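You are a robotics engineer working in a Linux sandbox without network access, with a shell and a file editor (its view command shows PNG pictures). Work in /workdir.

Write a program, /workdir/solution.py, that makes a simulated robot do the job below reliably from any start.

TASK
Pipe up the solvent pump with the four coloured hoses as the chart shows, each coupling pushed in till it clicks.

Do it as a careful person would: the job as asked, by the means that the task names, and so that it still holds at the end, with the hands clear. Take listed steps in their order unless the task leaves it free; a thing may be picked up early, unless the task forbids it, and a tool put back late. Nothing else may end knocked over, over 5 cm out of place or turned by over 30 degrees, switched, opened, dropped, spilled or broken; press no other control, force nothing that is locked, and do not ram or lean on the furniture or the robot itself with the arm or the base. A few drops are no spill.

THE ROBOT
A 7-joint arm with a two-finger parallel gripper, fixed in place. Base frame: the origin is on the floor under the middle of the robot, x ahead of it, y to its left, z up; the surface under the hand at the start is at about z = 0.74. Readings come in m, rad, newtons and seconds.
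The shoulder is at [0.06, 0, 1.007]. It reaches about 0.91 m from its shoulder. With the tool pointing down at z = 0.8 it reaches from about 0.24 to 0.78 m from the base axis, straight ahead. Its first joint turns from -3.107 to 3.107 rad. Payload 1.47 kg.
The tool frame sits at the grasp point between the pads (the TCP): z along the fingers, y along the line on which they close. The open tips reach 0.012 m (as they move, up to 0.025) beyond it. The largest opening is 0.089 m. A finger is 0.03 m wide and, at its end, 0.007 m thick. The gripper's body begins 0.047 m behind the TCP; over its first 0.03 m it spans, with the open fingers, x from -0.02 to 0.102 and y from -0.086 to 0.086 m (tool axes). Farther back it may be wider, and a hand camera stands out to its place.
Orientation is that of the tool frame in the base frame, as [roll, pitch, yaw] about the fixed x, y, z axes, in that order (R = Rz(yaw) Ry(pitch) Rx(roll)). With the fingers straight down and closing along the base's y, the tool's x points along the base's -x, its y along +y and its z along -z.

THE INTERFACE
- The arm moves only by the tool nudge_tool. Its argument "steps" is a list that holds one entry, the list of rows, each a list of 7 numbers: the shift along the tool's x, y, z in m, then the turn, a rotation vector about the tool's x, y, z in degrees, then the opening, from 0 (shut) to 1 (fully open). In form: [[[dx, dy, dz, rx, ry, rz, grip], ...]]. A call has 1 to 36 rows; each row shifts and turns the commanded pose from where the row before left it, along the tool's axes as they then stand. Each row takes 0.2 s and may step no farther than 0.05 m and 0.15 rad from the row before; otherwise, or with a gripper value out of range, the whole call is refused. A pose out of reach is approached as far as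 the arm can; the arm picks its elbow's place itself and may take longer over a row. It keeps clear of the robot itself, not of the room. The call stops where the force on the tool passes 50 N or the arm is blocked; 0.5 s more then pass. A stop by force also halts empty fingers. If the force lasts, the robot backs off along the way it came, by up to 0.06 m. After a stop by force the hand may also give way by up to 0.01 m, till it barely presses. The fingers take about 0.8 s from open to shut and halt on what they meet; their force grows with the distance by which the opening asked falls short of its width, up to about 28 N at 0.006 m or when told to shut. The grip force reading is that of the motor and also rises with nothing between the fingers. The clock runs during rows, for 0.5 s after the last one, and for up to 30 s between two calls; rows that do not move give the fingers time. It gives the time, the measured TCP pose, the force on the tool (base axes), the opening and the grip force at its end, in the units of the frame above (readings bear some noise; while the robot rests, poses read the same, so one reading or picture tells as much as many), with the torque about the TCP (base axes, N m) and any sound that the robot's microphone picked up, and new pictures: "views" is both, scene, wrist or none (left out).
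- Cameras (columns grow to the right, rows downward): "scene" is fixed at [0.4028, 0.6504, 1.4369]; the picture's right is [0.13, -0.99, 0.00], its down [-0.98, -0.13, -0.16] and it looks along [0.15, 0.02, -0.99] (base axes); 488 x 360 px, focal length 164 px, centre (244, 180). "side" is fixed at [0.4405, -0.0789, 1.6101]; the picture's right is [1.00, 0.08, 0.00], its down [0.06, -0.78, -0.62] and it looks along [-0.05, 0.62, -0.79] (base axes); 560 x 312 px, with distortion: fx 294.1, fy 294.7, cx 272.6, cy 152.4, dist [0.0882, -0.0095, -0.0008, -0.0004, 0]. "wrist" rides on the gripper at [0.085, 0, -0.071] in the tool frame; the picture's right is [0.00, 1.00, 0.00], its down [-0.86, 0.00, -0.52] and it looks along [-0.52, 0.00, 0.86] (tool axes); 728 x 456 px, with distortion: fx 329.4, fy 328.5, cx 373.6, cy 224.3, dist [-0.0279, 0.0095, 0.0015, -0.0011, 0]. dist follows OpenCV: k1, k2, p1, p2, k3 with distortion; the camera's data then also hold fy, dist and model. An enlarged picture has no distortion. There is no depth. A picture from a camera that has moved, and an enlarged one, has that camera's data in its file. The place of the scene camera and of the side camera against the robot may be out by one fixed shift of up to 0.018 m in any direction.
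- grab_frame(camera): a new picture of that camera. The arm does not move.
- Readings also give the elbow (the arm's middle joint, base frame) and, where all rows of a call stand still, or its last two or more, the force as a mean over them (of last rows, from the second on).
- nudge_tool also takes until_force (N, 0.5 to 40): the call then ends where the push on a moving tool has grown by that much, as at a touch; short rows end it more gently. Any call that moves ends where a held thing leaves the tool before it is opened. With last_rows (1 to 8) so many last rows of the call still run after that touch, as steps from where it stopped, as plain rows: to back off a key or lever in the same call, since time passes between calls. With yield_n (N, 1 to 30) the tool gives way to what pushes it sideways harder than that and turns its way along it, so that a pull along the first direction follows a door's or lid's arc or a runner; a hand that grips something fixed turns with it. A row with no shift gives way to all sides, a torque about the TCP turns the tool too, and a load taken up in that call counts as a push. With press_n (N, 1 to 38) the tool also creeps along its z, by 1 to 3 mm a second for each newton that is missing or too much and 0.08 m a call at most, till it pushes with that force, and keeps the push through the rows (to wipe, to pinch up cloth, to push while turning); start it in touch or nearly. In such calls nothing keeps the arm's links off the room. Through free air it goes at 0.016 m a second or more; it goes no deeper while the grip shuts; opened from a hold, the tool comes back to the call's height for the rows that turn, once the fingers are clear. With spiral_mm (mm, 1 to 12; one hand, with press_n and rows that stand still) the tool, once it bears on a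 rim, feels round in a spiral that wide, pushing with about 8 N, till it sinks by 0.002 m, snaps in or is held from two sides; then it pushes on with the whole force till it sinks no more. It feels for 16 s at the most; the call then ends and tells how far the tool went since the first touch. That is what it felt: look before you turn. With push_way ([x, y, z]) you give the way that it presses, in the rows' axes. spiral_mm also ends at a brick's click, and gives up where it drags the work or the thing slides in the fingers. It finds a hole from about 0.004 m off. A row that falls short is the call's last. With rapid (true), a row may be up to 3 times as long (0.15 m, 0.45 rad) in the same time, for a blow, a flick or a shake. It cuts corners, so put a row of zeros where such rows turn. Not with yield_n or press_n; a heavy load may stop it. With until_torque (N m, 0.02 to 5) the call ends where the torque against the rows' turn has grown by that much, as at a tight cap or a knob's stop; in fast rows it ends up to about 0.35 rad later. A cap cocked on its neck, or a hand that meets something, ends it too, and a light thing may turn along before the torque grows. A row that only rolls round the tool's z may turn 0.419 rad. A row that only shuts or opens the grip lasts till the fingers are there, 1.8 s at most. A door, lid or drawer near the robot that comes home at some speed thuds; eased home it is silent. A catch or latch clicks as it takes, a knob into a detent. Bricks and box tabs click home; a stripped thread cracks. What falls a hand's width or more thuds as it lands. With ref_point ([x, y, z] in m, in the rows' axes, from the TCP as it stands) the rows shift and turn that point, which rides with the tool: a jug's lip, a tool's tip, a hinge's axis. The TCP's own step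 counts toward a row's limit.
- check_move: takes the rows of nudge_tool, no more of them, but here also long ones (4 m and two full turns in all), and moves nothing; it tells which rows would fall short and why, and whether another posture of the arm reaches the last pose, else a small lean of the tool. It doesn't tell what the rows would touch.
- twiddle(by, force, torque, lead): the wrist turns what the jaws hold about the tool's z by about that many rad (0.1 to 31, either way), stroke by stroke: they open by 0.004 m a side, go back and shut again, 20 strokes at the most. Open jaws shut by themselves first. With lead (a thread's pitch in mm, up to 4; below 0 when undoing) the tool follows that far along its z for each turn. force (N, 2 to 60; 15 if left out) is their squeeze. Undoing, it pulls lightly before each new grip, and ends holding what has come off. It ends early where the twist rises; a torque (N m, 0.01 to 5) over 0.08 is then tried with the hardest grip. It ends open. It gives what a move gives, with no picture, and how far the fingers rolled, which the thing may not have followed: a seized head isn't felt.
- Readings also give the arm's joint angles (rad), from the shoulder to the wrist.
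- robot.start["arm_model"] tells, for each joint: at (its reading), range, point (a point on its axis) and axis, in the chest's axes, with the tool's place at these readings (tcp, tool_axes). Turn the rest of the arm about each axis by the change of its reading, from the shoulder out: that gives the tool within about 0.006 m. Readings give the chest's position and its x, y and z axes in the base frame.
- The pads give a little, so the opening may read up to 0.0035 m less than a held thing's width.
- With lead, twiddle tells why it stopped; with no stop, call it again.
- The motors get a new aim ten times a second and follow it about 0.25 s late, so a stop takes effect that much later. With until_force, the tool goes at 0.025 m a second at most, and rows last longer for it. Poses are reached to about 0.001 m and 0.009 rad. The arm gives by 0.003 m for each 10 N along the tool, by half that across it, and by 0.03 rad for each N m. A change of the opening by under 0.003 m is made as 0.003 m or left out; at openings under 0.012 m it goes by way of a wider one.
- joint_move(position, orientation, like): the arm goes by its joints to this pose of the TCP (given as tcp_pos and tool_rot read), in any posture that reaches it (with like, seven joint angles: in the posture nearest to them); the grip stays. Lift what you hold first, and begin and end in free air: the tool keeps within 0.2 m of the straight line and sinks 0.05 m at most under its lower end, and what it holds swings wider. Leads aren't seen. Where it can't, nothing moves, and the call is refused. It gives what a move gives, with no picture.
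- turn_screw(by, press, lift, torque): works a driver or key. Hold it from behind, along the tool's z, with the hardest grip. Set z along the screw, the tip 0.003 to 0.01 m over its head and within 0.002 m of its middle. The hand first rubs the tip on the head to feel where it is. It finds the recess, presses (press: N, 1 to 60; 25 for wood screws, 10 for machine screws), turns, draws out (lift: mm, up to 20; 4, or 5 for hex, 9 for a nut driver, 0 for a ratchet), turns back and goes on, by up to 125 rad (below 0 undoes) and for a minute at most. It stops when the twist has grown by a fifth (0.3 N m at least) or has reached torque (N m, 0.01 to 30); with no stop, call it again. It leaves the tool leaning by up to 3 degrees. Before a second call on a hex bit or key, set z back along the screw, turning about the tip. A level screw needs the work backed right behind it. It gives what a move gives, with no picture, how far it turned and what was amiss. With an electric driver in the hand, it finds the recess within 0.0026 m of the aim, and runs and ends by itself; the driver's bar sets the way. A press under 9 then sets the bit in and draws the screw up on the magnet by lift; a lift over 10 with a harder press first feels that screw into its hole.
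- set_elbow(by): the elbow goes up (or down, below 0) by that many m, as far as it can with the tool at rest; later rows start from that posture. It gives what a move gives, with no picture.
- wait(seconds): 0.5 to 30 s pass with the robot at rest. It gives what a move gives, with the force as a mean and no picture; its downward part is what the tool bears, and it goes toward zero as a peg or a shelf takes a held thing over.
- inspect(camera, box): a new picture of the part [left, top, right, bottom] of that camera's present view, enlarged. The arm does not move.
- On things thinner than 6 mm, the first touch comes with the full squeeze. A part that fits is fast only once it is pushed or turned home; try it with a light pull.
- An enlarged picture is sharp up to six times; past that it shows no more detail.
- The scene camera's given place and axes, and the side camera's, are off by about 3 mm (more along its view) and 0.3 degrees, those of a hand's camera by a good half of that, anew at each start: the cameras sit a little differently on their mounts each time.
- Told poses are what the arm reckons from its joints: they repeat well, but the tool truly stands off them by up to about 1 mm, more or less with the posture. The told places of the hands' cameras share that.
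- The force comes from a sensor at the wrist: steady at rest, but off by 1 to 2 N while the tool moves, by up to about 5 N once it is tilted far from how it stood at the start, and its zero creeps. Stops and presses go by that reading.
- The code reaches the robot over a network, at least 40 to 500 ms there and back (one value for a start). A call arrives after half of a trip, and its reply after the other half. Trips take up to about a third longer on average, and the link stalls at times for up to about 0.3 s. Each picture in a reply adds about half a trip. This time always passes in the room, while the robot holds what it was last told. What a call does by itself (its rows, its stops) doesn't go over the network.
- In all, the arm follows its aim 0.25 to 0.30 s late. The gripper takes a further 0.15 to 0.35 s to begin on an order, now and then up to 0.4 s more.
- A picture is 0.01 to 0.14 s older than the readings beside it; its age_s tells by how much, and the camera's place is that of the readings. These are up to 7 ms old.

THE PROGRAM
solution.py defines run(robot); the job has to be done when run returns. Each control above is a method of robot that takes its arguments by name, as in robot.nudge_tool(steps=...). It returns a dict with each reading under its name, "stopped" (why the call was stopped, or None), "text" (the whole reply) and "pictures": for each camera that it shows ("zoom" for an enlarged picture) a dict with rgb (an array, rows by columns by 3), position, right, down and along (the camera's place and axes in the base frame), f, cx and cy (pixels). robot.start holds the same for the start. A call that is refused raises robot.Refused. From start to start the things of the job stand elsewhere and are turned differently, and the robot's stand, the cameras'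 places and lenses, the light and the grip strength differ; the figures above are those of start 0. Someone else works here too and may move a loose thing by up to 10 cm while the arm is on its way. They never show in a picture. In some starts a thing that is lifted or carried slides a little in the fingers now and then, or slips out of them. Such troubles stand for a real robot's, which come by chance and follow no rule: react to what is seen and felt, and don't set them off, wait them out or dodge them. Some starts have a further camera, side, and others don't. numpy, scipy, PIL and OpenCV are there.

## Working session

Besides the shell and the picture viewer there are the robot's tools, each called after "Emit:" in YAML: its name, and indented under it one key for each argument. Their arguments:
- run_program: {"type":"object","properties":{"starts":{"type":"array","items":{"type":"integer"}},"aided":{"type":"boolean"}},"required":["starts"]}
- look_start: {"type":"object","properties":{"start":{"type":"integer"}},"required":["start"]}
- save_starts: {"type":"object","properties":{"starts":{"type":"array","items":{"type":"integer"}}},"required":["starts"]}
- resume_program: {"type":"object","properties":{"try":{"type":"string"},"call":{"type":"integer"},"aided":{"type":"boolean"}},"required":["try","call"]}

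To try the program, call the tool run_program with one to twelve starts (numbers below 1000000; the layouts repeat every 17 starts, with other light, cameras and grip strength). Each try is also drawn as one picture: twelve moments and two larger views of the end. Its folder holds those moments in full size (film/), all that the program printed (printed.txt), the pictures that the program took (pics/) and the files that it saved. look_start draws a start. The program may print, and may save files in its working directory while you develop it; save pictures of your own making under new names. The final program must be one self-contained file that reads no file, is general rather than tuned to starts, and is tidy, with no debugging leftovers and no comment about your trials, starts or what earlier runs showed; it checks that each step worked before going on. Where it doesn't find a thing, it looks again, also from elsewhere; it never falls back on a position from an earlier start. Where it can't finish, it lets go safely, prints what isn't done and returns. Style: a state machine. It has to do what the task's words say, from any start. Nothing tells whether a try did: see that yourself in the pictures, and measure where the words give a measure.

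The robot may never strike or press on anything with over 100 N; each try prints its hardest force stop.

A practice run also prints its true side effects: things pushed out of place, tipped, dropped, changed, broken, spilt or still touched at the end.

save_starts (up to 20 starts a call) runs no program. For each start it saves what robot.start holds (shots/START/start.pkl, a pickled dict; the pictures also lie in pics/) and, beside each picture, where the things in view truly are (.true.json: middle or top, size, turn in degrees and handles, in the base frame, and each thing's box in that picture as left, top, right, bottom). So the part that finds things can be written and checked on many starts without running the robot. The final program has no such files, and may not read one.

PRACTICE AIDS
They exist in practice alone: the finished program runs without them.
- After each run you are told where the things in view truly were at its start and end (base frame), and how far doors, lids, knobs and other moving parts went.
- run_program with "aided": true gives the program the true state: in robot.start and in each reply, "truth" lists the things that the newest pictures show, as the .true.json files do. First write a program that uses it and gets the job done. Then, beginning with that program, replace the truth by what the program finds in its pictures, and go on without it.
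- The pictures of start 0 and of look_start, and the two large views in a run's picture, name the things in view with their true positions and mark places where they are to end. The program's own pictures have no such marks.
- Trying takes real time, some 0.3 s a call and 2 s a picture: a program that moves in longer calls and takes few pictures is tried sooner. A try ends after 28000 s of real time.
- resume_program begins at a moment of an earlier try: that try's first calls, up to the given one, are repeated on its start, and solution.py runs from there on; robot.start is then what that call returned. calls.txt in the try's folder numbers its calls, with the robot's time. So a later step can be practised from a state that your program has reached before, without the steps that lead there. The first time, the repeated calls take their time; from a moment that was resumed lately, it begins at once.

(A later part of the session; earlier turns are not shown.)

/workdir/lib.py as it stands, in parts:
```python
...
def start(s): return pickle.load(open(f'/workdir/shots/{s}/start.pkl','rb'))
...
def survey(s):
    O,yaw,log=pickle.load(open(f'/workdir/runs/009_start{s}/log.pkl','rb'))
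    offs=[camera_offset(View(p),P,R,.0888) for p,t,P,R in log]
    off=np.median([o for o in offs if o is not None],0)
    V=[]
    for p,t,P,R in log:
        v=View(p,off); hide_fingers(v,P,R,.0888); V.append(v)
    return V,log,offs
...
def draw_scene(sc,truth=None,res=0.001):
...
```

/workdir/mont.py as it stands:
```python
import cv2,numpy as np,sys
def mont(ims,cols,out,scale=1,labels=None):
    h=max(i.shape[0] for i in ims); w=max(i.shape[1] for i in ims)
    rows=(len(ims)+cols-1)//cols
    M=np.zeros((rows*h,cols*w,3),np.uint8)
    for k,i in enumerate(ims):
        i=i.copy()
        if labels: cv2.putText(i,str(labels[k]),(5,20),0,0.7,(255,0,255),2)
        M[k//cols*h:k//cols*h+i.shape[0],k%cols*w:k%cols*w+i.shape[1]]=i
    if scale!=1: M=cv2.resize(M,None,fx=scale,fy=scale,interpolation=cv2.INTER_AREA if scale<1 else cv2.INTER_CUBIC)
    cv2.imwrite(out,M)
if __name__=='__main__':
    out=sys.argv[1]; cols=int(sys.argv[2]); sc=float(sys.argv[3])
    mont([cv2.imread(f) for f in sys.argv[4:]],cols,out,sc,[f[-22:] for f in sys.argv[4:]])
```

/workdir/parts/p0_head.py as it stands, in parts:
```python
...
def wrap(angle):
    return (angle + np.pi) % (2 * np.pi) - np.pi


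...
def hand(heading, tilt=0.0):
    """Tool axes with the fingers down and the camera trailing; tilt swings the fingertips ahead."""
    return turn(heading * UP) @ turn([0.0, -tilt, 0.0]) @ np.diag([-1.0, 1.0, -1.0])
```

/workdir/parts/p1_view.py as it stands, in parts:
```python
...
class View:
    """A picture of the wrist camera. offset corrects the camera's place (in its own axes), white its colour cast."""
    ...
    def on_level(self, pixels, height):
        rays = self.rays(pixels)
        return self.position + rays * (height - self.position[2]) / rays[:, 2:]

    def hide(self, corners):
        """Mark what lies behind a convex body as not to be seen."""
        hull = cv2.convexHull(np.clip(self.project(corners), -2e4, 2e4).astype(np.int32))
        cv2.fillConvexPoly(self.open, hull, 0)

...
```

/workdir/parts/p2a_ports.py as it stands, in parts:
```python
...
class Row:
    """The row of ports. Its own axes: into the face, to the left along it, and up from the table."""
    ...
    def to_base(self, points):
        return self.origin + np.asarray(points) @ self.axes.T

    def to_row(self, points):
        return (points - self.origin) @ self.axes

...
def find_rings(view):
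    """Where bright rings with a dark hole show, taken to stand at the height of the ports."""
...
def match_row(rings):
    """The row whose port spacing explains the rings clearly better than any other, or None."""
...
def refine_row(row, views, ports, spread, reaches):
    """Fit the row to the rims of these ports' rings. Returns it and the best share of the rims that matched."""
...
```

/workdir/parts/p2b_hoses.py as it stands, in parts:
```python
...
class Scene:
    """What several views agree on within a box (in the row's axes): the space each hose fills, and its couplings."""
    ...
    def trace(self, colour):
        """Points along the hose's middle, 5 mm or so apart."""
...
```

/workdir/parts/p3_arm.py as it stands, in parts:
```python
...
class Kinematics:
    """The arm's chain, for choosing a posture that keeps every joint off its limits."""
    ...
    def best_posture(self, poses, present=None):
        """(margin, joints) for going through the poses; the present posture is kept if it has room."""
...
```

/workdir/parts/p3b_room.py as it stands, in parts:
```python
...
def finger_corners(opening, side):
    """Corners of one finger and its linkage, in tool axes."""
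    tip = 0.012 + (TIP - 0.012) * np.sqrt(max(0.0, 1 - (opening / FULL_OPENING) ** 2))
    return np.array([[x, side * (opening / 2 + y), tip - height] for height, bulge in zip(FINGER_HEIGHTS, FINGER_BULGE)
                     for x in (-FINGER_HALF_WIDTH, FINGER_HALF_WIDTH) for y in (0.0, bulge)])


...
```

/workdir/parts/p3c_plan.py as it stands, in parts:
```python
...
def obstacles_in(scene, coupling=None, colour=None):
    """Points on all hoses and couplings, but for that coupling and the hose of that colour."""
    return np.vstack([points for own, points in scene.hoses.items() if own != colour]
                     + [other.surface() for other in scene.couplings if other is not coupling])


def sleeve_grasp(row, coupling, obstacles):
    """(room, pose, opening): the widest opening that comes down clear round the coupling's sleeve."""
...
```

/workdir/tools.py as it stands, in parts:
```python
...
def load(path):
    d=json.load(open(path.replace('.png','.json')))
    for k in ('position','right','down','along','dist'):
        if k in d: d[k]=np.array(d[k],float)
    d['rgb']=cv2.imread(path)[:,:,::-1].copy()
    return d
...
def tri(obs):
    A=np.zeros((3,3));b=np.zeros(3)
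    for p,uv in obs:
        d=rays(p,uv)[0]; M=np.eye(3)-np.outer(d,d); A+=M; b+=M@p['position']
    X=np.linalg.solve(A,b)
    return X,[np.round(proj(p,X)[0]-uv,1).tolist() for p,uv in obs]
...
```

```bash
cd /workdir; cat > t4.py <<'E'
# offline replay of surveys: python3 t4.py run k...
from lib import *
import time,re
def views_of(D,k,nv=4):
    rv,off,white,plugged,n=pickle.load(open(f'{D}/scene{k:02d}.pkl','rb'))[:5]
    W=[f for f in sorted(glob.glob(D+'/pics/*wrist.png'),key=lambda f:int(os.path.basename(f).split('_')[0]))]
    calls=[l.split() for l in open(D+'/calls.txt')]
    cnt=1+sum(1 for c in calls if c and c[0].isdigit() and int(c[0])<=n and c[3]=='grab_frame')
    W=W[cnt-nv:cnt]
    V=[]
    for f in W:
        p=load(f); v=View(p,off,white)
        R=np.array([-0.8556*v.axes[1]-0.5176*v.axes[2],v.axes[0],-0.5176*v.axes[1]+0.8556*v.axes[2]]).T
        P=p['position']-R@[.085,0,-.07]
        for side in (1,-1):
            c=finger_corners(.0887,side)*[1.05,1,1]
            for a in range(0,len(c)-4,4): v.hide(P+c[a:a+8]@R.T)
        V.append(v)
    return Row(*rv),V
def desc(row,c): return f"{c.colour}{(row.to_row(c.middle)*1000).round().astype(int).tolist()}h{np.degrees(wrap(c.heading-row.heading)):.0f}p{np.degrees(c.pitch):.0f}"
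if __name__=='__main__':
    D=sys.argv[1]; ims=[]
    for k in map(int,sys.argv[2:]):
        row,V=views_of(D,k); t=time.time()
        sc=Scene(row,V,(-.33,-.42,.0025),(.04,.42,.07))
        for c in sc.couplings:
            O=obstacles_in(sc,c); r=sleeve_grasp(row,c,O)
            near=O[np.linalg.norm(O-c.middle,axis=1)<0.03]
            print(desc(row,c),round(r[0]*1000,1),r[2],len(near),(np.c_[(near-c.middle)@c.axis,(near-c.middle)@c.side,(near-c.middle)[:,2]]*1000).round()[:6].tolist())
        ims+=[draw_scene(sc,res=.0012),V[1].rgb[:300,:,::-1].clip(0,255).astype(np.uint8)]
    mont(ims,2,'v/a.png')
E
python3 t4.py runs/011_start1 1 13
```

```text
red[-84, -80, 8]h-29p-4 4.0 0.032 0 []
red[-38, 31, 9]h-21p-5 5.8 0.032 0 []
yellow[-88, -264, 6]h-11p2 -14.5 0.022 28 [[-18.0, 5.0, 19.0], [-18.0, 8.0, 19.0], [-18.0, 8.0, 21.0], [-15.0, 6.0, 19.0], [-15.0, 6.0, 21.0], [-16.0, 8.0, 19.0]]
yellow[-67, -162, 7]h-12p1 20.0 0.032 0 []
green[-118, 176, 8]h26p1 -14.2 0.022 14 [[-14.0, -2.0, 19.0], [-14.0, -2.0, 22.0], [-13.0, -0.0, 19.0], [-11.0, -1.0, 19.0], [-11.0, -1.0, 22.0], [-9.0, -2.0, 19.0]]
green[-164, 269, 10]h25p6 -14.7 0.022 29 [[-14.0, -8.0, 20.0], [-14.0, -8.0, 23.0], [-13.0, -6.0, 18.0], [-13.0, -6.0, 20.0], [-12.0, -4.0, 18.0], [-12.0, -9.0, 18.0]]
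blue[-41, -27, 8]h15p1 11.4 0.032 0 []
blue[-87, 71, 8]h17p-2 -8.6 0.022 106 [[-30.0, 0.0, 2.0], [-30.0, 0.0, 4.0], [-28.0, -3.0, 2.0], [-28.0, -3.0, 4.0], [-26.0, -6.0, 2.0], [-26.0, -6.0, 4.0]]
red[-11, -225, 29]h-0p-0 -15.0 0.022 21 [[-22.0, 7.0, 19.0], [-20.0, 5.0, 19.0], [-20.0, 7.0, 19.0], [-20.0, 7.0, 21.0], [-17.0, 5.0, 19.0], [-17.0, 7.0, 19.0]]
red[-11, -144, 29]h0p-0 2.7 0.022 0 []
yellow[-14, 87, 31]h-0p1 5.6 0.032 0 []
yellow[-103, -62, 7]h-54p-2 -12.7 0.022 1 [[-5.0, -3.0, 20.0]]
green[-163, 275, 10]h25p4 -14.9 0.022 30 [[-15.0, -7.0, 23.0], [-13.0, -8.0, 18.0], [-13.0, -8.0, 20.0], [-13.0, -8.0, 23.0], [-12.0, -5.0, 18.0], [-12.0, -5.0, 20.0]]
blue[-13, 225, 32]h1p-1 -14.6 0.022 33 [[-20.0, -7.0, 18.0], [-20.0, -7.0, 21.0], [-20.0, -5.0, 18.0], [-17.0, -7.0, 18.0], [-17.0, -7.0, 21.0], [-17.0, -5.0, 18.0]]
blue[-172, 156, 12]h-137p-6 -11.6 0.022 65 [[27.0, -12.0, -7.0], [26.0, -12.0, -4.0], [26.0, -12.0, -2.0], [25.0, -14.0, -9.0], [25.0, -14.0, -7.0], [25.0, -11.0, -9.0]]
```

```bash
cd /workdir; nproc; free -g | head -2; for s in 1 5 7; do grep -h "align\|push" runs/011_start$s/log.txt | sed -e 's/^\[[0-9]*-\([0-9]*\) [^]]*\]/\1/' | awk '/align/{print substr($0,1,210)} /push/{print "     ", $3, $(NF-5),$(NF-4),$(NF-3),$(NF-2),$(NF-1),$NF}'; done
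```

```text
2
               total        used        free      shared  buff/cache   available
Mem:               3           0           3           0           0           3
29 align: row d [-0.  -0.4  0.1] 0.95 prior err [-0.2 -0.4 -0.9] h 0.5 p -0.0 tilt 90 | seen err [-0.6 -0.5 -0. ] h 0.4 p 0.4 tilt 90 [0.91] d [-0.4 -0.1  0.8]
      'snap' 7.0/14(-2,-0) 7.8/16(-1,-0) 11.4/13(0,-2) off [-0.2 0.1]
62 align: row d [-0.3 -0.7 -0.1] 0.81 prior err [-0.1 -0.3  0. ] h -0.1 p -0.2 tilt 90 | seen err [-0.3 -0.5 -0.1] h 0.0 p 0.3 tilt 90 [0.73] d [-0.1 -0.2 -0.1]
      'snap' 6.9/12(-1,-0) 7.8/15(-2,1) 11.6/10(0,-3) off [0.2 0.4]
154 align: row d [-0.3 -0.6  0.2] 0.97 prior err [-0.2  0.3 -1.2] h 0.7 p 0.2 tilt 91 | seen err [-0.8  0.1 -0.6] h 0.6 p 1.2 tilt 91 [0.86] d [-0.6 -0.3  0.7]
      'snap' 8.2/17(-0,3) 11.9/10(0,-2) off [ 0.2 -0.1]
210 align: row d [-0.1 -0.  -0.2] 0.85 prior err [-0.1  0.  -1.1] h 0.1 p -0.0 tilt 94 | seen err [-0.3 -0.  -0.3] h 0.2 p 4.2 tilt 94 [0.91] d [-0.2 -0.1  0.8]
      '' -0.0033] 0.5/3(-0,1) 0.5/9(0,2) off [-0.6 0.8]
      '' 0.4/4(-0,1) 0.4/9(-0,2) off [ 0.3 -0.1]
      '' 5.5/22(0,3) 6.0/24(0,1) 6.2/26(-0,1) off [-0.2 -0.7]
262 align: row d [-0.1 -0.3 -0.1] 0.85 prior err [ 0.   0.3 -0.4] h 0.1 p -0.1 tilt 90 | seen err [-0.9  0.2  0.6] h 0.2 p -0.1 tilt 90 [0.95] d [-0.9 -0.1  1. ]
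      'snap' 7.7/16(-0,0) 11.6/10(1,-3) off [-0.2 -0. ]
332 align: row d [-0.  -0.5 -0.3] 0.85 prior err [ 0.1 -0.4 -0.9] h 0.0 p -0.1 tilt 91 | seen err [-0.6 -0.3 -0.1] h -0.2 p 0.5 tilt 91 [0.95] d [-0.7  0.   0.8]
      'snap' 6.8/14(-2,0) 7.4/16(-2,-1) 11.3/12(1,-2) off [-0.1 0.1]
407 align: row d [-0.1 -0.5  0.2] 0.79 prior err [ 0.6 -0.5 -0. ] h -0.1 p 0.2 tilt 101 | seen err [-0.2 -0.6 -0.2] h 0.0 p 11.6 tilt 101 [0.95] d [-0.8 -0.  -0.1]
      '' 1.5/7(-0,-0) 1.6/10(0,-0) off [ 0. -0.8]
      '' 0.7/7(-1,1) 0.8/11(-1,2) off [ 0.3 -0.3]
      '' 5.2/21(-1,3) 5.4/26(-1,4) off [ 0.4 -1.3]
458 align: row d [-0.3 -0.5  0.1] 0.74 prior err [ 1.1 -0.3 -0.9] h -0.0 p -0.0 tilt 90 | seen err [-0.8 -0.4  0.6] h 0.1 p 0.2 tilt 90 [0.77] d [-1.9 -0.1  1.5]
      'snap' 8.1/14(-0,2) 8.5/16(-1,1) 12.4/12(-0,-3) off [0. 0.2]
37 align: row d [0.5 0.2 0.2] 0.91 prior err [ 0.9  0.5 -0.3] h -0.2 p -0.0 tilt 90 | seen err [-0.4  0.6  0.8] h -0.1 p -0.5 tilt 90 [0.77] d [-1.3  0.2  1.1]
      'snap' 7.7/14(-4,1) 11.8/12(-1,-2) off [-0.5 -0. ]
87 align: row d [ 0.2 -0.   0.1] 0.94 prior err [ 0.9  0.  -0.1] h -0.2 p 0.3 tilt 90 | seen err [0.2 0.5 0.4] h -0.1 p 0.5 tilt 90 [0.91] d [-0.7  0.4  0.6]
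      'snap' 7.0/12(-2,0) 7.5/15(-2,-1) 11.7/10(0,-2) off [-0.4 0.1]
191 align: row d [0.  0.1 0.2] 0.86 prior err [ 0.8  0.1 -0.7] h 0.2 p 0.2 tilt 90 | seen err [-0.3  0.6  0.1] h 0.4 p 0.8 tilt 90 [0.86] d [-1.1  0.6  0.9]
      'snap' 6.6/10(-1,-1) 7.5/14(-1,1) 11.6/10(-0,-3) off [-0.6 -0.5]
251 align: row d [0.1 0.2 0. ] 0.80 prior err [ 0.2  0.3 -0.1] h -0.0 p 0.2 tilt 90 | seen err [-0.8  0.6  0.8] h 0.1 p 0.0 tilt 90 [0.86] d [-1.   0.3  0.9]
      'snap' 7.1/13(-1,2) 7.7/16(-1,3) 11.2/9(-0,-2) off [-0.6 0.3]
290 align: row d [-0.1 -0.   0.1] 0.57 prior err [ 0.1  0.  -0.1] h 0.4 p -0.1 tilt 90 | seen err [-0.9  0.1  0.7] h 0.4 p -0.2 tilt 90 [0.73] d [-0.9  0.1  0.8]
      'snap' 7.8/15(-1,2) 11.5/11(-0,-3) off [-0.3 -0. ]
25 align: row d [ 0.8 -0.   0.8] 0.94 prior err [ 0.5 -0.2 -1.3] h -0.4 p 0.1 tilt 90 | seen err [-0.2  0.4 -0.1] h -0.3 p 0.0 tilt 90 [0.77] d [-0.6  0.6  1.3]
      'snap' 7.2/14(-0,1) 11.2/9(1,-3) off [ 0.2 -0.5]
76 align: row d [1.6 1.2 0.2] 0.85 prior err [ 1.4  0.4 -0.9] h -0.1 p -0.1 tilt 88 | seen err [0.1 0.7 0.3] h -0.0 p -1.4 tilt 88 [0.77] d [-1.3  0.4  1.1]
      'snap' 6.7/11(1,-2) 7.7/15(3,-0) 11.6/10(-0,-2) off [-0.1 0.3]
111 align: row d [-0.3  0.4 -0.1] 0.94 prior err [ 0.3 -0.1 -1.2] h -0.5 p -0.1 tilt 90 | seen err [-0.2  0.2  0.3] h -0.5 p -0.2 tilt 90 [0.73] d [-0.5  0.4  1.5]
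      'snap' 6.1/12(-2,1) 6.8/14(-2,-0) 10.9/10(-0,-2) off [-0. -0.]
161 align: row d [-0.6  0.4  0.3] 0.92 prior err [ 0.6 -0.6 -0.5] h -0.1 p -0.1 tilt 103 | seen err [-0.8 -0.1 -0.5] h -0.2 p 12.6 tilt 103 [0.95] d [-1.4  0.6  0. ]
      '' 1.1/-0(0,-0) 1.7/5(-1,1) 1.7/9(-1,-0) off [0.3 0.8]
      '' 1.1/1(-0,-0) 1.3/6(-1,0) 1.2/10(-1,-0) off [-0.2 0.5]
      '' 2.6/23(-2,0) 2.9/27(-3,-1) off [ 0.5 -0.4]
      '' 1.8/0(0,0) 1.8/6(-1,-0) 1.7/9(-0,1) off [0.7 0.7]
      '' 1.9/0(-0,0) 2.0/5(-0,-0) 1.9/10(-2,0) off [0.5 0.5]
      '' 1.7/8(-1,-0) 1.8/13(-2,1) off [ 0.3 -0.1]
      '' 5.8/22(-2,-1) 6.2/28(-3,2) off [-0.1 -0. ]
235 align: row d [-0.5  0.1  0.3] 0.92 prior err [ 1.  -0.3 -1.9] h -0.3 p -0.0 tilt 89 | seen err [ 0.3 -0.2 -0.6] h -0.4 p 0.1 tilt 89 [0.73] d [-0.7  0.1  1.3]
      'snap' 7.6/13(-1,-1) 11.9/10(-1,-2) off [ 0.2 -0.7]
```

```bash
cd /workdir; python3 - <<'E'
from mont import *
import glob
ims=[];L=[]
for s in (5,7):
    for f in sorted(glob.glob(f'runs/011_start{s}/scene*.png'))[:15]:
        ims.append(cv2.imread(f)[60:,:]); L.append(f[-19:-4])
mont(ims,5,'v/a.png',0.62,L)
E
for s in 5 7; do grep -h "choose" runs/011_start$s/log.txt | head -15| sed -e 's/^\[[0-9]*-\([0-9]*\) [^]]*\]/\1/' | cut -c1-70; done
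```

```text
23 choose: blue[-36, -4, 8]h-4p1 -> 0 grasp | b0:-1.0 y2:-0.6 b3:1.4 r
58 choose: blue[-122, 13, 10]h-67p-7 -> None take_hose | bNone:-0.8 y2
76 choose: yellow[-43, -164, 8]h-24p-1 -> 2 grasp | y2:-0.6 bNone:-0.3
108 choose: yellow[-103, -99, 8]h-54p-2 -> None take_hose | yNone:-0.8
126 choose: yellow[-123, -83, 8]h-56p-2 -> None take_hose | yNone:-0.3
144 choose: yellow[-136, -102, 8]h-67p-1 -> None take_hose | yNone:0.2
162 choose: yellow[-101, -95, 8]h-54p-2 -> None take_hose | yNone:0.7 
180 choose: yellow[-60, -70, 8]h-36p-1 -> 5 grasp | y5:-2.0 gNone:2.2 
211 choose: green[-127, 169, 8]h-1p1 -> None take_hose | bNone:-0.3 gN
237 choose: blue[-23, 123, 8]h-5p-0 -> 3 grasp | b3:-2.8 g4:-0.5 rNone
277 choose: green[-58, 174, 7]h4p0 -> 4 grasp | g4:-0.1 rNone:2.2 rNon
316 choose: red[-109, 65, 9]h22p8 -> None take_hose | gNone:0.0 rNone:
344 choose: red[-160, 57, 7]h-22p1 -> None take_hose | gNone:0.0 rNone
369 choose: red[-184, 141, 8]h-1p3 -> None take_hose | gNone:0.0 rNone
394 choose: red[-157, 211, 7]h1p6 -> None take_hose | gNone:0.0 rNone:
14 choose: red[-60, 25, 9]h-19p7 -> 7 grasp | r7:-1.0 b0:-1.0 b3:2.0 y
45 choose: red[-87, -6, 9]h58p-7 -> None take_hose | rNone:-0.8 b0:-0.
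65 choose: red[-90, -56, 8]h46p-3 -> 6 grasp | r6:-3.3 gNone:2.2 b0:2.
96 choose: blue[-49, -30, 8]h-3p1 -> 0 grasp | b0:-1.0 yNone:2.2 gNone
132 choose: blue[-97, 45, 9]h-50p2 -> None take_hose | bNone:-0.8 g4:-
150 choose: blue[-69, 65, 9]h-39p1 -> 3 grasp | b3:-3.5 yNone:2.2 yNon
224 choose: blue[-124, 86, 10]h-30p1 -> 3 grasp | b3:-3.0 yNone:2.2 g4
255 choose: yellow[-97, -194, 9]h33p-2 -> None take_hose | yNone:2.2 g
277 choose: green[-47, 191, 10]h-4p7 -> None take_hose | gNone:2.2 yNo
292 choose: yellow[-109, -270, 6]h6p6 -> None take_hose | yNone:2.7 gN
310 choose: green[-47, 191, 10]h-5p12 -> None take_hose | gNone:2.7 yN
327 choose: yellow[-157, -263, 5]h5p3 -> None take_hose | yNone:3.2 gN
345 choose: green[-47, 191, 10]h-6p11 -> None take_hose | gNone:3.2 yN
363 choose: yellow[-186, -262, 6]h7p2 -> None take_hose | yNone:3.7 gN
382 choose: green[-47, 191, 10]h-7p13 -> None take_hose | gNone:3.7 yN
```

View /workdir/v/a.png

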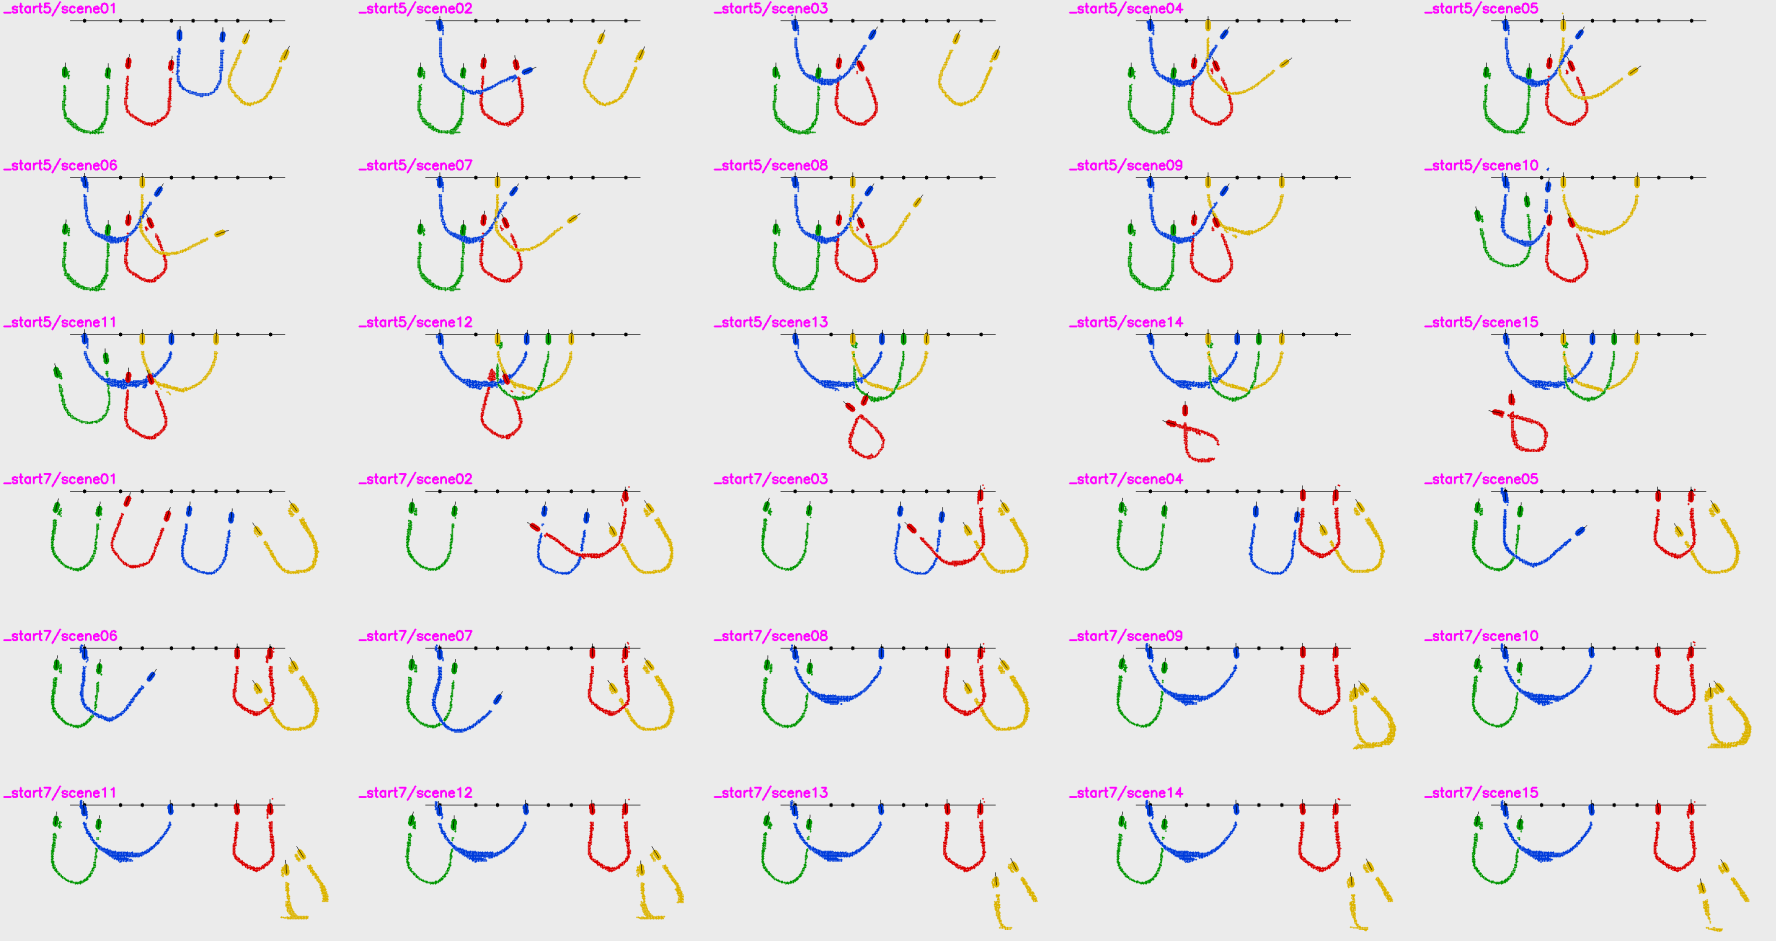

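```bash
cd /workdir; ls runs/009_start9/pics | grep png | tr '\n' ' '; python3 - <<'E'
from mont import *
import glob
ims=[];L=[]
for s in (9,10,15,2,3,6):
    W=sorted(glob.glob(f'runs/009_start{s}/pics/*wrist.png'))
    for f in (W[1],W[len(W)//2+1]):
        ims.append(cv2.imread(f)[::-1,::-1]); L.append(f'{s} '+f[-13:-4])
mont(ims,3,'v/a.png',0.9,L)
E
```

```text
000_scene.png 000_side.png 000_wrist.png 004_wrist.png 005_zoom.png 010_wrist.png 012_wrist.png 013_wrist.png 014_zoom.png 015_wrist.png 017_zoom.png 018_wrist.png 019_wrist.png 020_wrist.png 
```

View /workdir/v/a.png

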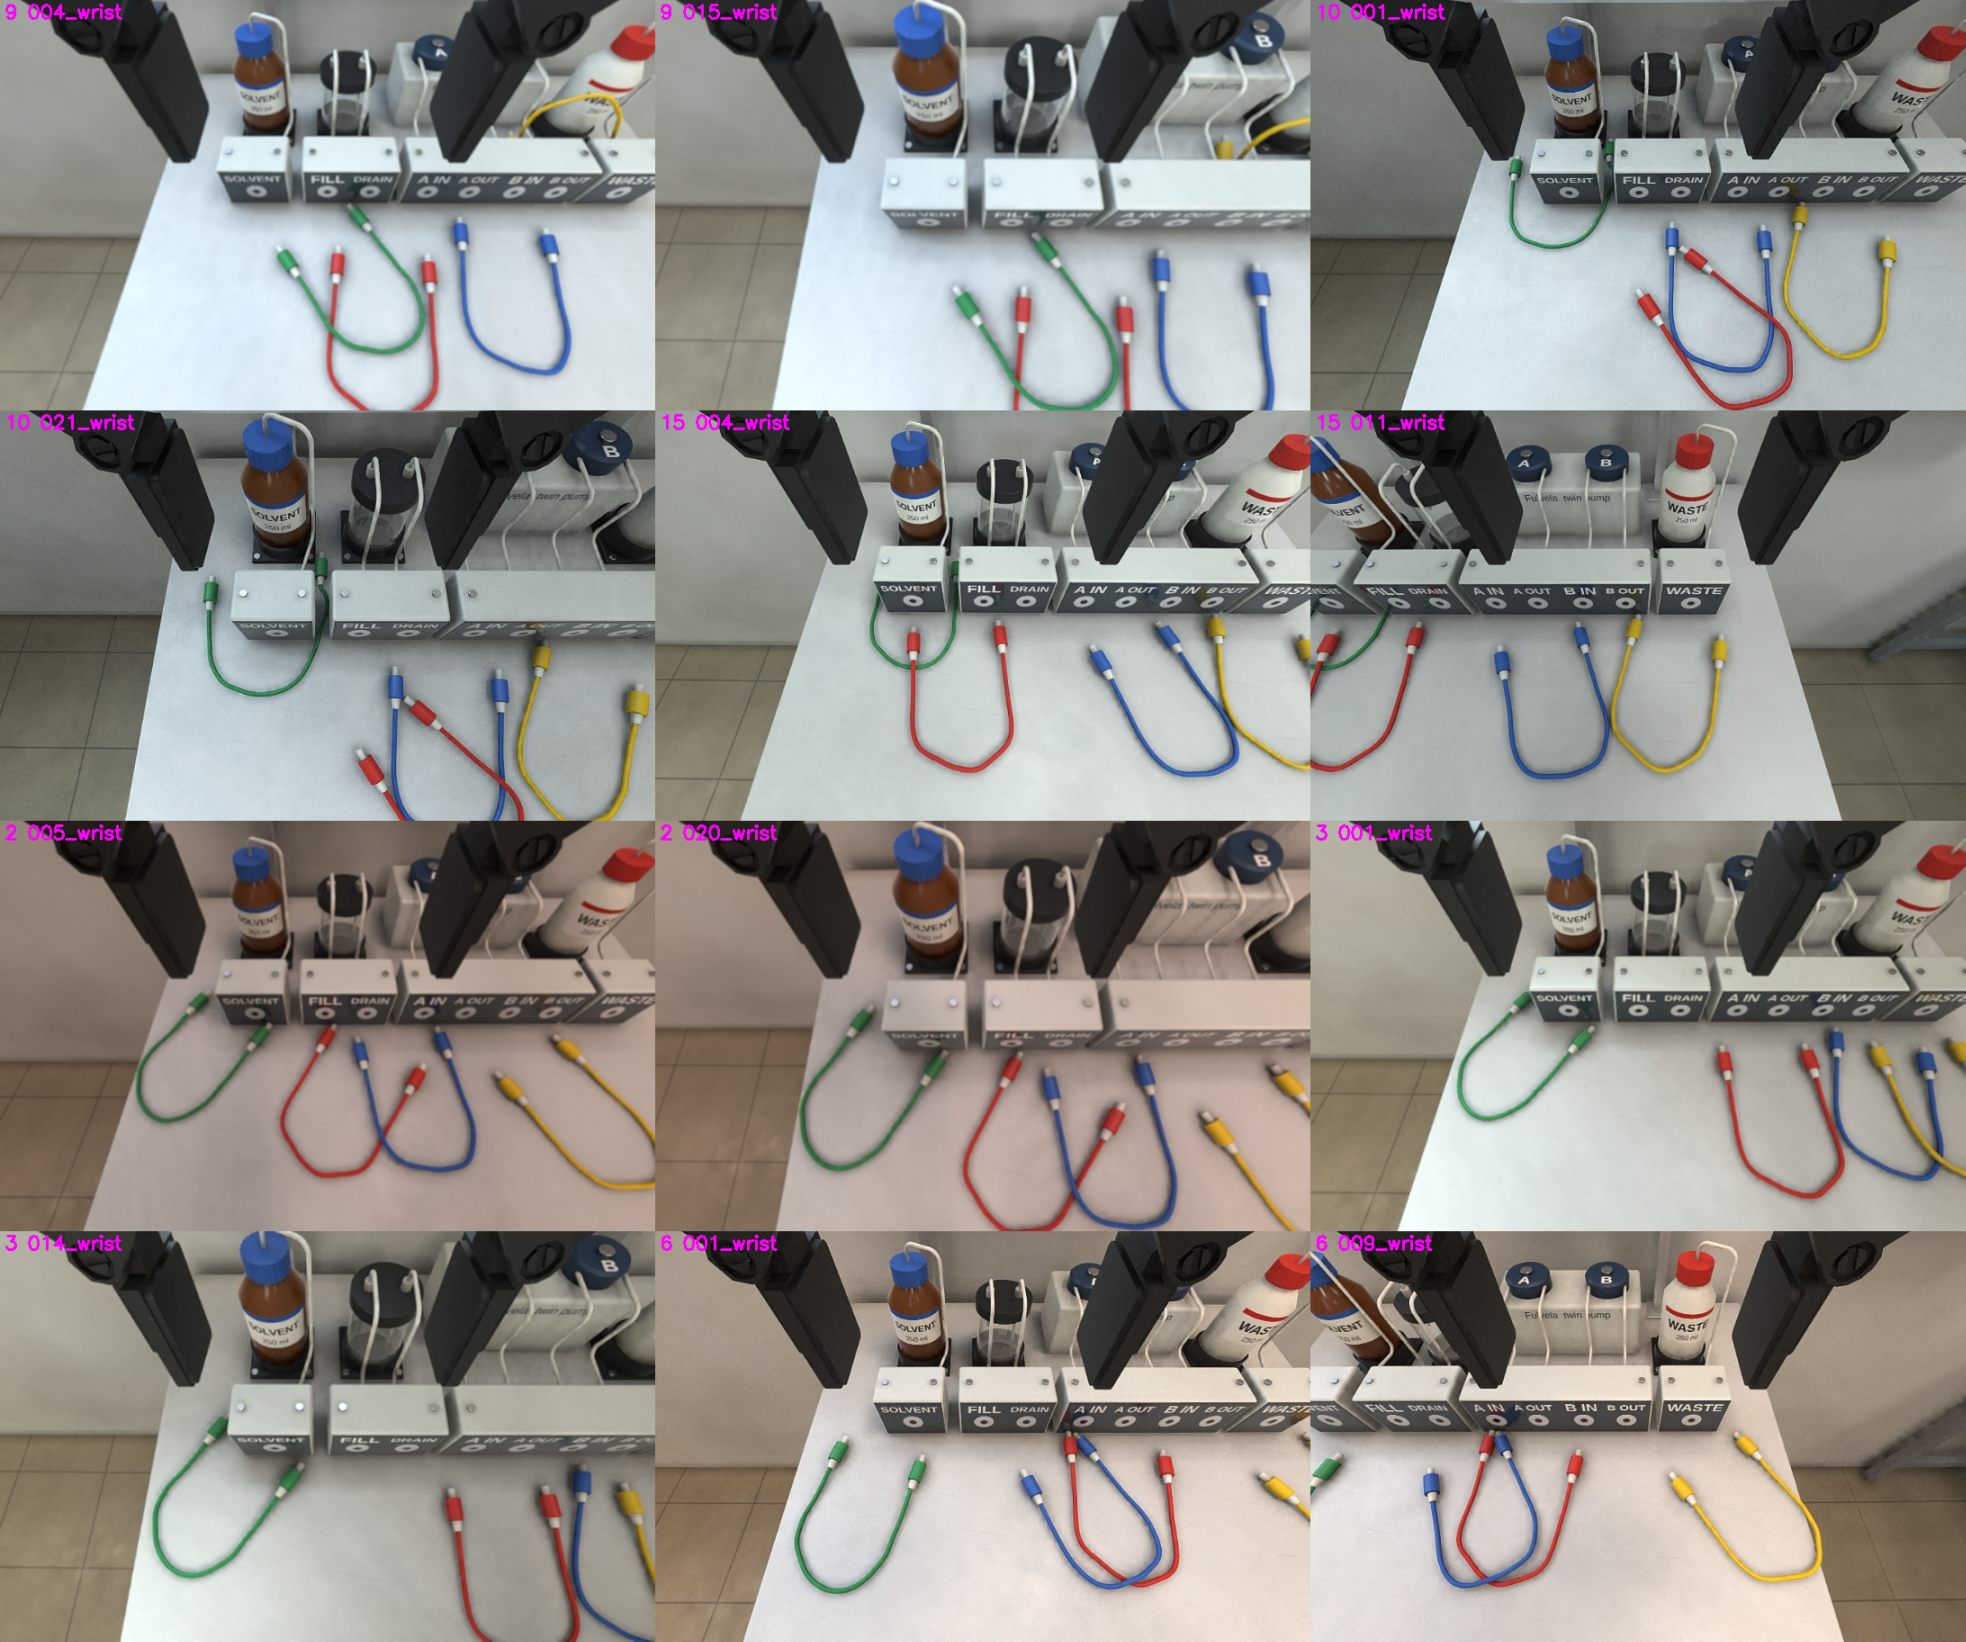

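```bash
cd /workdir; cat > t5.py <<'E'
from lib import *
for s in (9,10,15):
    V,log,offs=survey(s)
    st=start(s); row=match_row(find_rings(View(st['pictures']['wrist'])))
    row,_=refine_row(row,V[:3],range(8),[.01,.01,.005,.03],(.006,.004,.002,.001))
    print(s,row.values)
    T={}
    for p,t,P,R in log:
        for q in t or []: T[(q['name'],tuple(np.round(q.get('centre',q.get('top')),2)))]=q
    for q in T.values():
        if s==9 or 'green' in q['name']: print('  ',q['name'],(row.to_row(np.array(q.get('centre',q.get('top'))))*1000).round(),q.get('size'),q.get('yaw'),q.get('tilt'))
    if s==9:
        sc=Scene(row,V,(0.03,-.35,.066),(.16,0,.16))
        print((row.to_row(sc.trace('yellow'))*1000).round().astype(int).tolist())
        ims=[v.rgb[::-1,::-1,::-1].clip(0,255).astype(np.uint8)[0:260,300:] for v in V]
        mont(ims,3,'v/a.png',1.3)
E
python3 t5.py
```

```text
9 [ 0.49941517 -0.01002823  0.73802084  0.00072637]
   green hose [-127.   90.    7.] None None None
   green coupling [-81. 184.  10.] [0.015, 0.015, 0.045] -55.0 87
   green coupling [-23.  98.   9.] [0.015, 0.015, 0.045] -56.0 90
   red hose [-180.   84.    5.] None None None
   red coupling [-85. 127.   9.] [0.015, 0.015, 0.045] -97.0 90
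   red coupling [-95.  24.   9.] [0.015, 0.015, 0.045] -95.0 90
   blue hose [-143.  -62.    5.] None None None
   blue coupling [-45. -25.   9.] [0.015, 0.015, 0.045] -99.0 90
   blue coupling [ -62. -127.    9.] [0.015, 0.015, 0.045] -98.0 90
   yellow hose [  68. -168.   67.] None None None
   yellow coupling [  97. -134.   12.] [0.015, 0.015, 0.045] -95.0 105
   yellow coupling [  78. -246.   10.] [0.015, 0.015, 0.045] -94.0 88
   spares carton [ 225. -400.  237.] [0.046, 0.06, 0.07] -93.0 0
   spares carton [ 225. -472.  237.] [0.046, 0.06, 0.07] -90.0 0
   stock jar [ 225. -400.  504.] [0.046, 0.046, 0.085] -99.0 0
[[76, -112, 82], [75, -111, 73], [78, -117, 90], [63, -207, 90], [78, -115, 86], [63, -213, 79], [64, -202, 96], [79, -122, 94], [78, -133, 102], [68, -185, 111], [67, -197, 101], [77, -155, 112], [77, -147, 109], [78, -140, 106], [79, -128, 98], [64, -216, 74], [76, -124, 99], [75, -162, 115], [73, -152, 114], [68, -180, 115], [72, -172, 116], [73, -145, 112], [66, -193, 105], [66, -210, 86], [81, -143, 103], [61, -216, 73], [81, -135, 100], [69, -190, 107], [74, -158, 116], [72, -178, 114], [74, -136, 107], [71, -185, 111], [73, -111, 72], [76, -166, 114], [78, -159, 112], [74, -130, 104], [71, -168, 118], [81, -149, 106], [72, -140, 111], [75, -120, 97], [75, -174, 114], [82, -155, 107]]
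10 [0.60014817 0.03945257 0.73924788 0.00296086]
   green hose [-12. 238.   4.] None None None
   green coupling [ 58. 310.   8.] [0.015, 0.015, 0.045] -88.0 90
   green coupling [ 89. 178.   8.] [0.015, 0.015, 0.045] -92.0 90Traceback (most recent call last):
  File "/workdir/t5.py", line 3, in <module>
    V,log,offs=survey(s)
               ~~~~~~^^^
  File "/workdir/lib.py", line 18, in survey
    O,yaw,log=pickle.load(open(f'/workdir/runs/009_start{s}/log.pkl','rb'))
                          ~~~~^^^^^^^^^^^^^^^^^^^^^^^^^^^^^^^^^^^^^^^^^^^^
FileNotFoundError: [Errno 2] No such file or directory: '/workdir/runs/009_start15/log.pkl'
```

View /workdir/v/a.png

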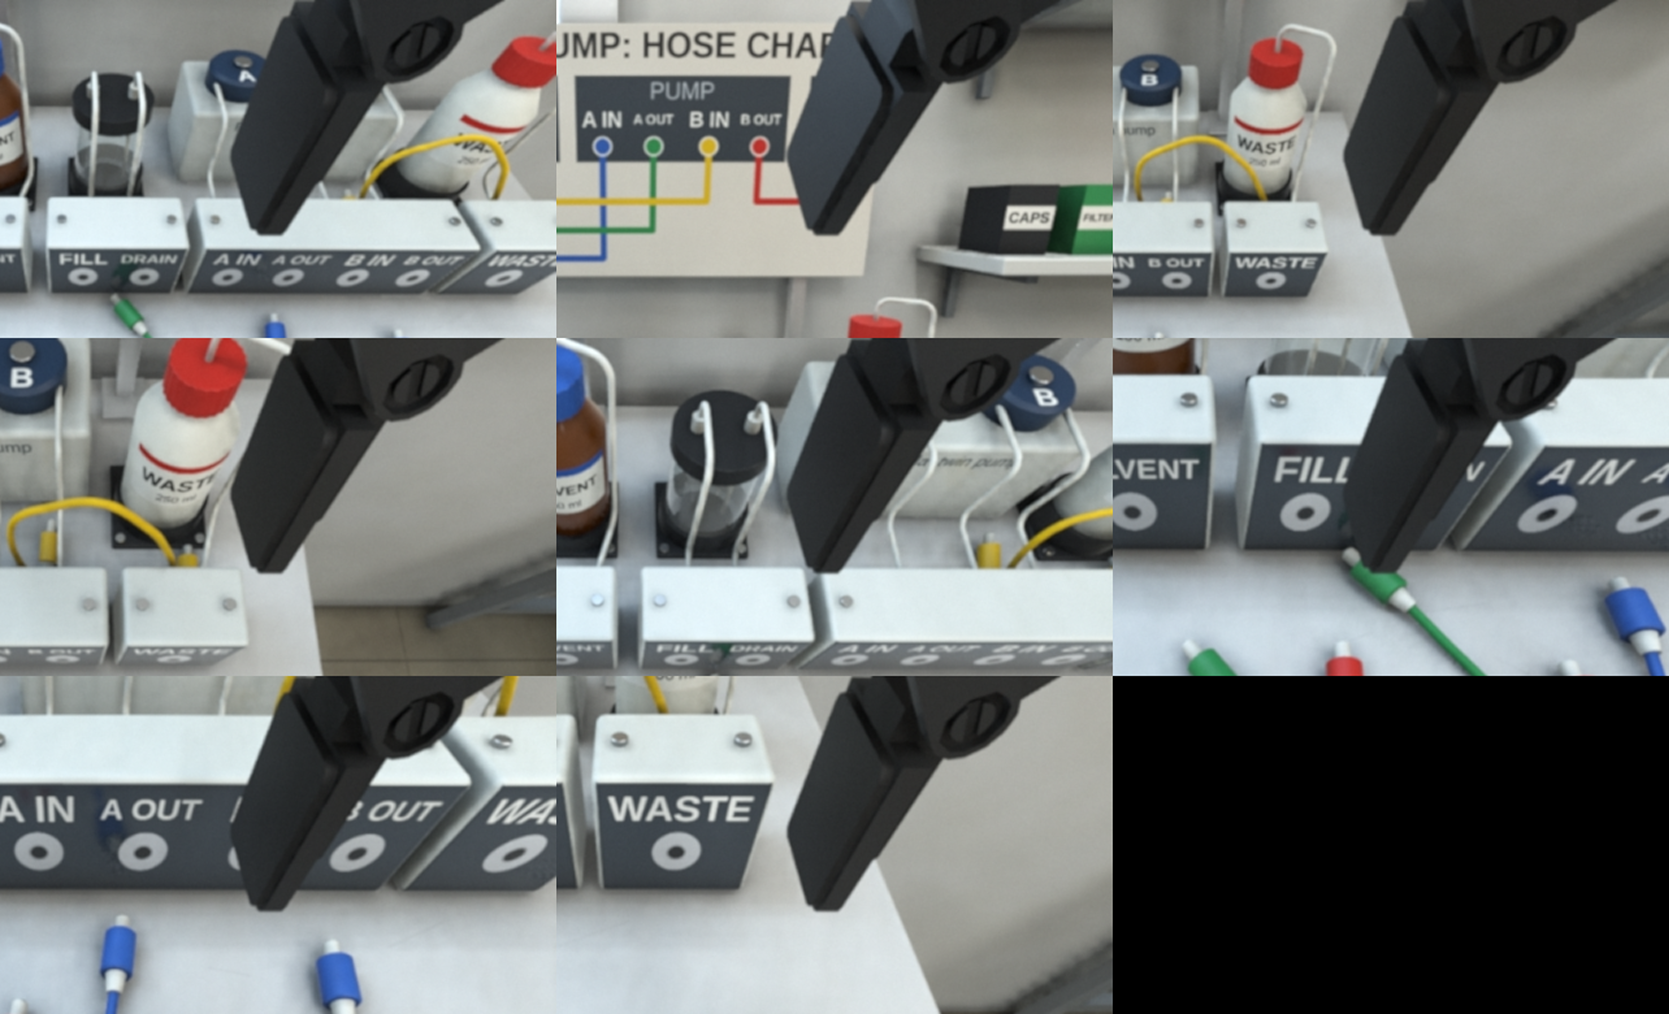

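```bash
cd /workdir; cat > t5.py <<'E'
from lib import *
from tools import tri
V,log,offs=survey(9)
row=Row(0.4994,-0.01,.7395,0.0007)
P=[l[0] for l in log]
for p in P:
    for k in ('position','right','down','along','dist'): p[k]=np.array(p[k],float)
for name,obs in [('waste cap',[(2,302.4,415),(3,264,442)]),('B',[(2,398.5,404.2),(3,410,440.4),(4,54,426)]),('jar',[(0,340,382),(4,291,392)]),
   ('plate FL',[(3,427-118/1.3,455-(541-338)/1.3)]),('tube top',[(2,427-(1300-1113)/1.3,455-26/1.3),(1,427-(905-556)/1.3,455-299/1.3)]),('pump corner',[(2,427-(1197-1113)/1.3,455-95/1.3),(3,427-88/1.3,455-(412-338)/1.3)]),
   ('bottle front stripe',[(2,427-(1266-1113)/1.3,455-127/1.3),(3,427-172/1.3,455-(472-338)/1.3)])]:
    if len(obs)>1:
        X,e=tri([(P[k],np.array([u,v])) for k,u,v in obs]); print(name,(row.to_row(X)*1000).round(),e)
    else: print(name,(row.to_row(V[obs[0][0]].on_level([obs[0][1:]],.745))*1000).round())
rows={}
for s in range(17):
    st=start(s); row=match_row(find_rings(View(st['pictures']['wrist'])))
    if row is None: print(s,'no row'); continue
    ch=Kinematics(st); out=[]
    for i,l,h,t in [(-0.2,.24,.3,0),(-.07,.12,.24,-.42),(-.07,-.12,.24,-.42),(-0.2,-.24,.3,0),(-.07,.12,.22,-.3),(-.07,-.12,.22,-.3),(-.2,0,.33,0)]:
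        m,j=ch.best_posture([(row.to_base([i,l,h]),hand(row.heading,t))]); out.append(round(m,2))
    print(s,row.values.round(3),out)
E
python3 t5.py
```

```text
waste cap [ 144. -226.  144.] [[-2.4, 1.0], [3.7, -1.4]]
B [ 187. -119.  106.] [[-0.2, -0.4], [0.5, 1.8], [0.2, -1.1]]
jar [140. 110. 107.] [[-2.3, 1.9], [3.3, -2.4]]
plate FL [[ 104. -191.    5.]]
tube top [ 122. -236.  170.] [[-1.2, -3.4], [1.8, 2.4]]
pump corner [ 140. -162.  108.] [[-0.2, 0.0], [0.2, -0.0]]
bottle front stripe [  99. -216.  105.] [[2.5, -0.4], [-3.4, 0.4]]
0 [0.465 0.523 0.74  0.781] [np.float64(0.53), -inf, -inf, np.float64(0.24), -inf, np.float64(0.28), np.float64(0.24)]
1 [ 0.503  0.192  0.74  -0.   ] [np.float64(0.97), np.float64(0.46), np.float64(0.21), np.float64(0.56), np.float64(0.48), np.float64(0.2), np.float64(0.58)]
2 [ 0.549 -0.009  0.74  -0.002] [np.float64(0.59), np.float64(0.33), np.float64(0.37), np.float64(0.62), np.float64(0.28), np.float64(0.32), np.float64(0.31)]
3 [0.547 0.191 0.74  0.002] [np.float64(0.89), np.float64(0.44), np.float64(0.24), np.float64(0.52), np.float64(0.44), np.float64(0.22), np.float64(0.5)]
4 [ 0.651 -0.011  0.74   0.002] [np.float64(0.44), np.float64(0.36), np.float64(0.39), np.float64(0.48), np.float64(0.36), np.float64(0.39), np.float64(0.22)]
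5 [0.597 0.087 0.74  0.004] [np.float64(0.68), np.float64(0.25), np.float64(0.23), np.float64(0.34), np.float64(0.25), np.float64(0.43), np.float64(0.54)]
6 [ 0.7   -0.004  0.74  -0.009] [np.float64(0.41), -inf, -inf, np.float64(0.41), np.float64(0.34), np.float64(0.34), np.float64(0.32)]
7 [ 0.497  0.042  0.74  -0.006] [np.float64(0.79), np.float64(0.22), np.float64(0.56), np.float64(0.6), np.float64(0.24), np.float64(0.21), np.float64(0.55)]
8 [ 0.6    0.086  0.74  -0.006] [np.float64(0.68), np.float64(0.26), np.float64(0.22), np.float64(0.33), np.float64(0.26), np.float64(0.42), np.float64(0.55)]
9 [ 0.497 -0.01   0.74  -0.   ] [np.float64(0.68), np.float64(0.2), np.float64(0.26), np.float64(0.72), np.float64(0.22), np.float64(0.22), np.float64(0.32)]
10 [0.6   0.042 0.74  0.002] [np.float64(0.6), np.float64(0.46), np.float64(0.31), np.float64(0.44), np.float64(0.44), np.float64(0.29), np.float64(0.42)]
11 [0.5   0.274 0.74  0.781] [np.float64(0.3), np.float64(0.36), np.float64(0.31), np.float64(0.77), np.float64(0.35), np.float64(0.32), np.float64(0.27)]
12 [0.55  0.089 0.74  0.   ] [np.float64(0.76), np.float64(0.27), np.float64(0.44), np.float64(0.39), np.float64(0.29), np.float64(0.43), np.float64(0.21)]
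13 [0.603 0.039 0.74  0.002] [np.float64(0.59), np.float64(0.46), np.float64(0.32), np.float64(0.45), np.float64(0.44), np.float64(0.29), np.float64(0.41)]
14 [ 0.6    0.138  0.74  -0.   ] [np.float64(0.75), np.float64(0.34), np.float64(0.2), np.float64(0.2), np.float64(0.34), np.float64(0.32), np.float64(0.3)]
15 [ 0.654  0.14   0.74  -0.001] [np.float64(0.68), np.float64(0.35), np.float64(0.21), np.float64(0.48), np.float64(0.32), np.float64(0.21), np.float64(0.25)]
16 [0.65  0.091 0.74  0.   ] [np.float64(0.62), np.float64(0.26), np.float64(0.23), np.float64(0.28), np.float64(0.25), np.float64(0.22), np.float64(0.46)]
```

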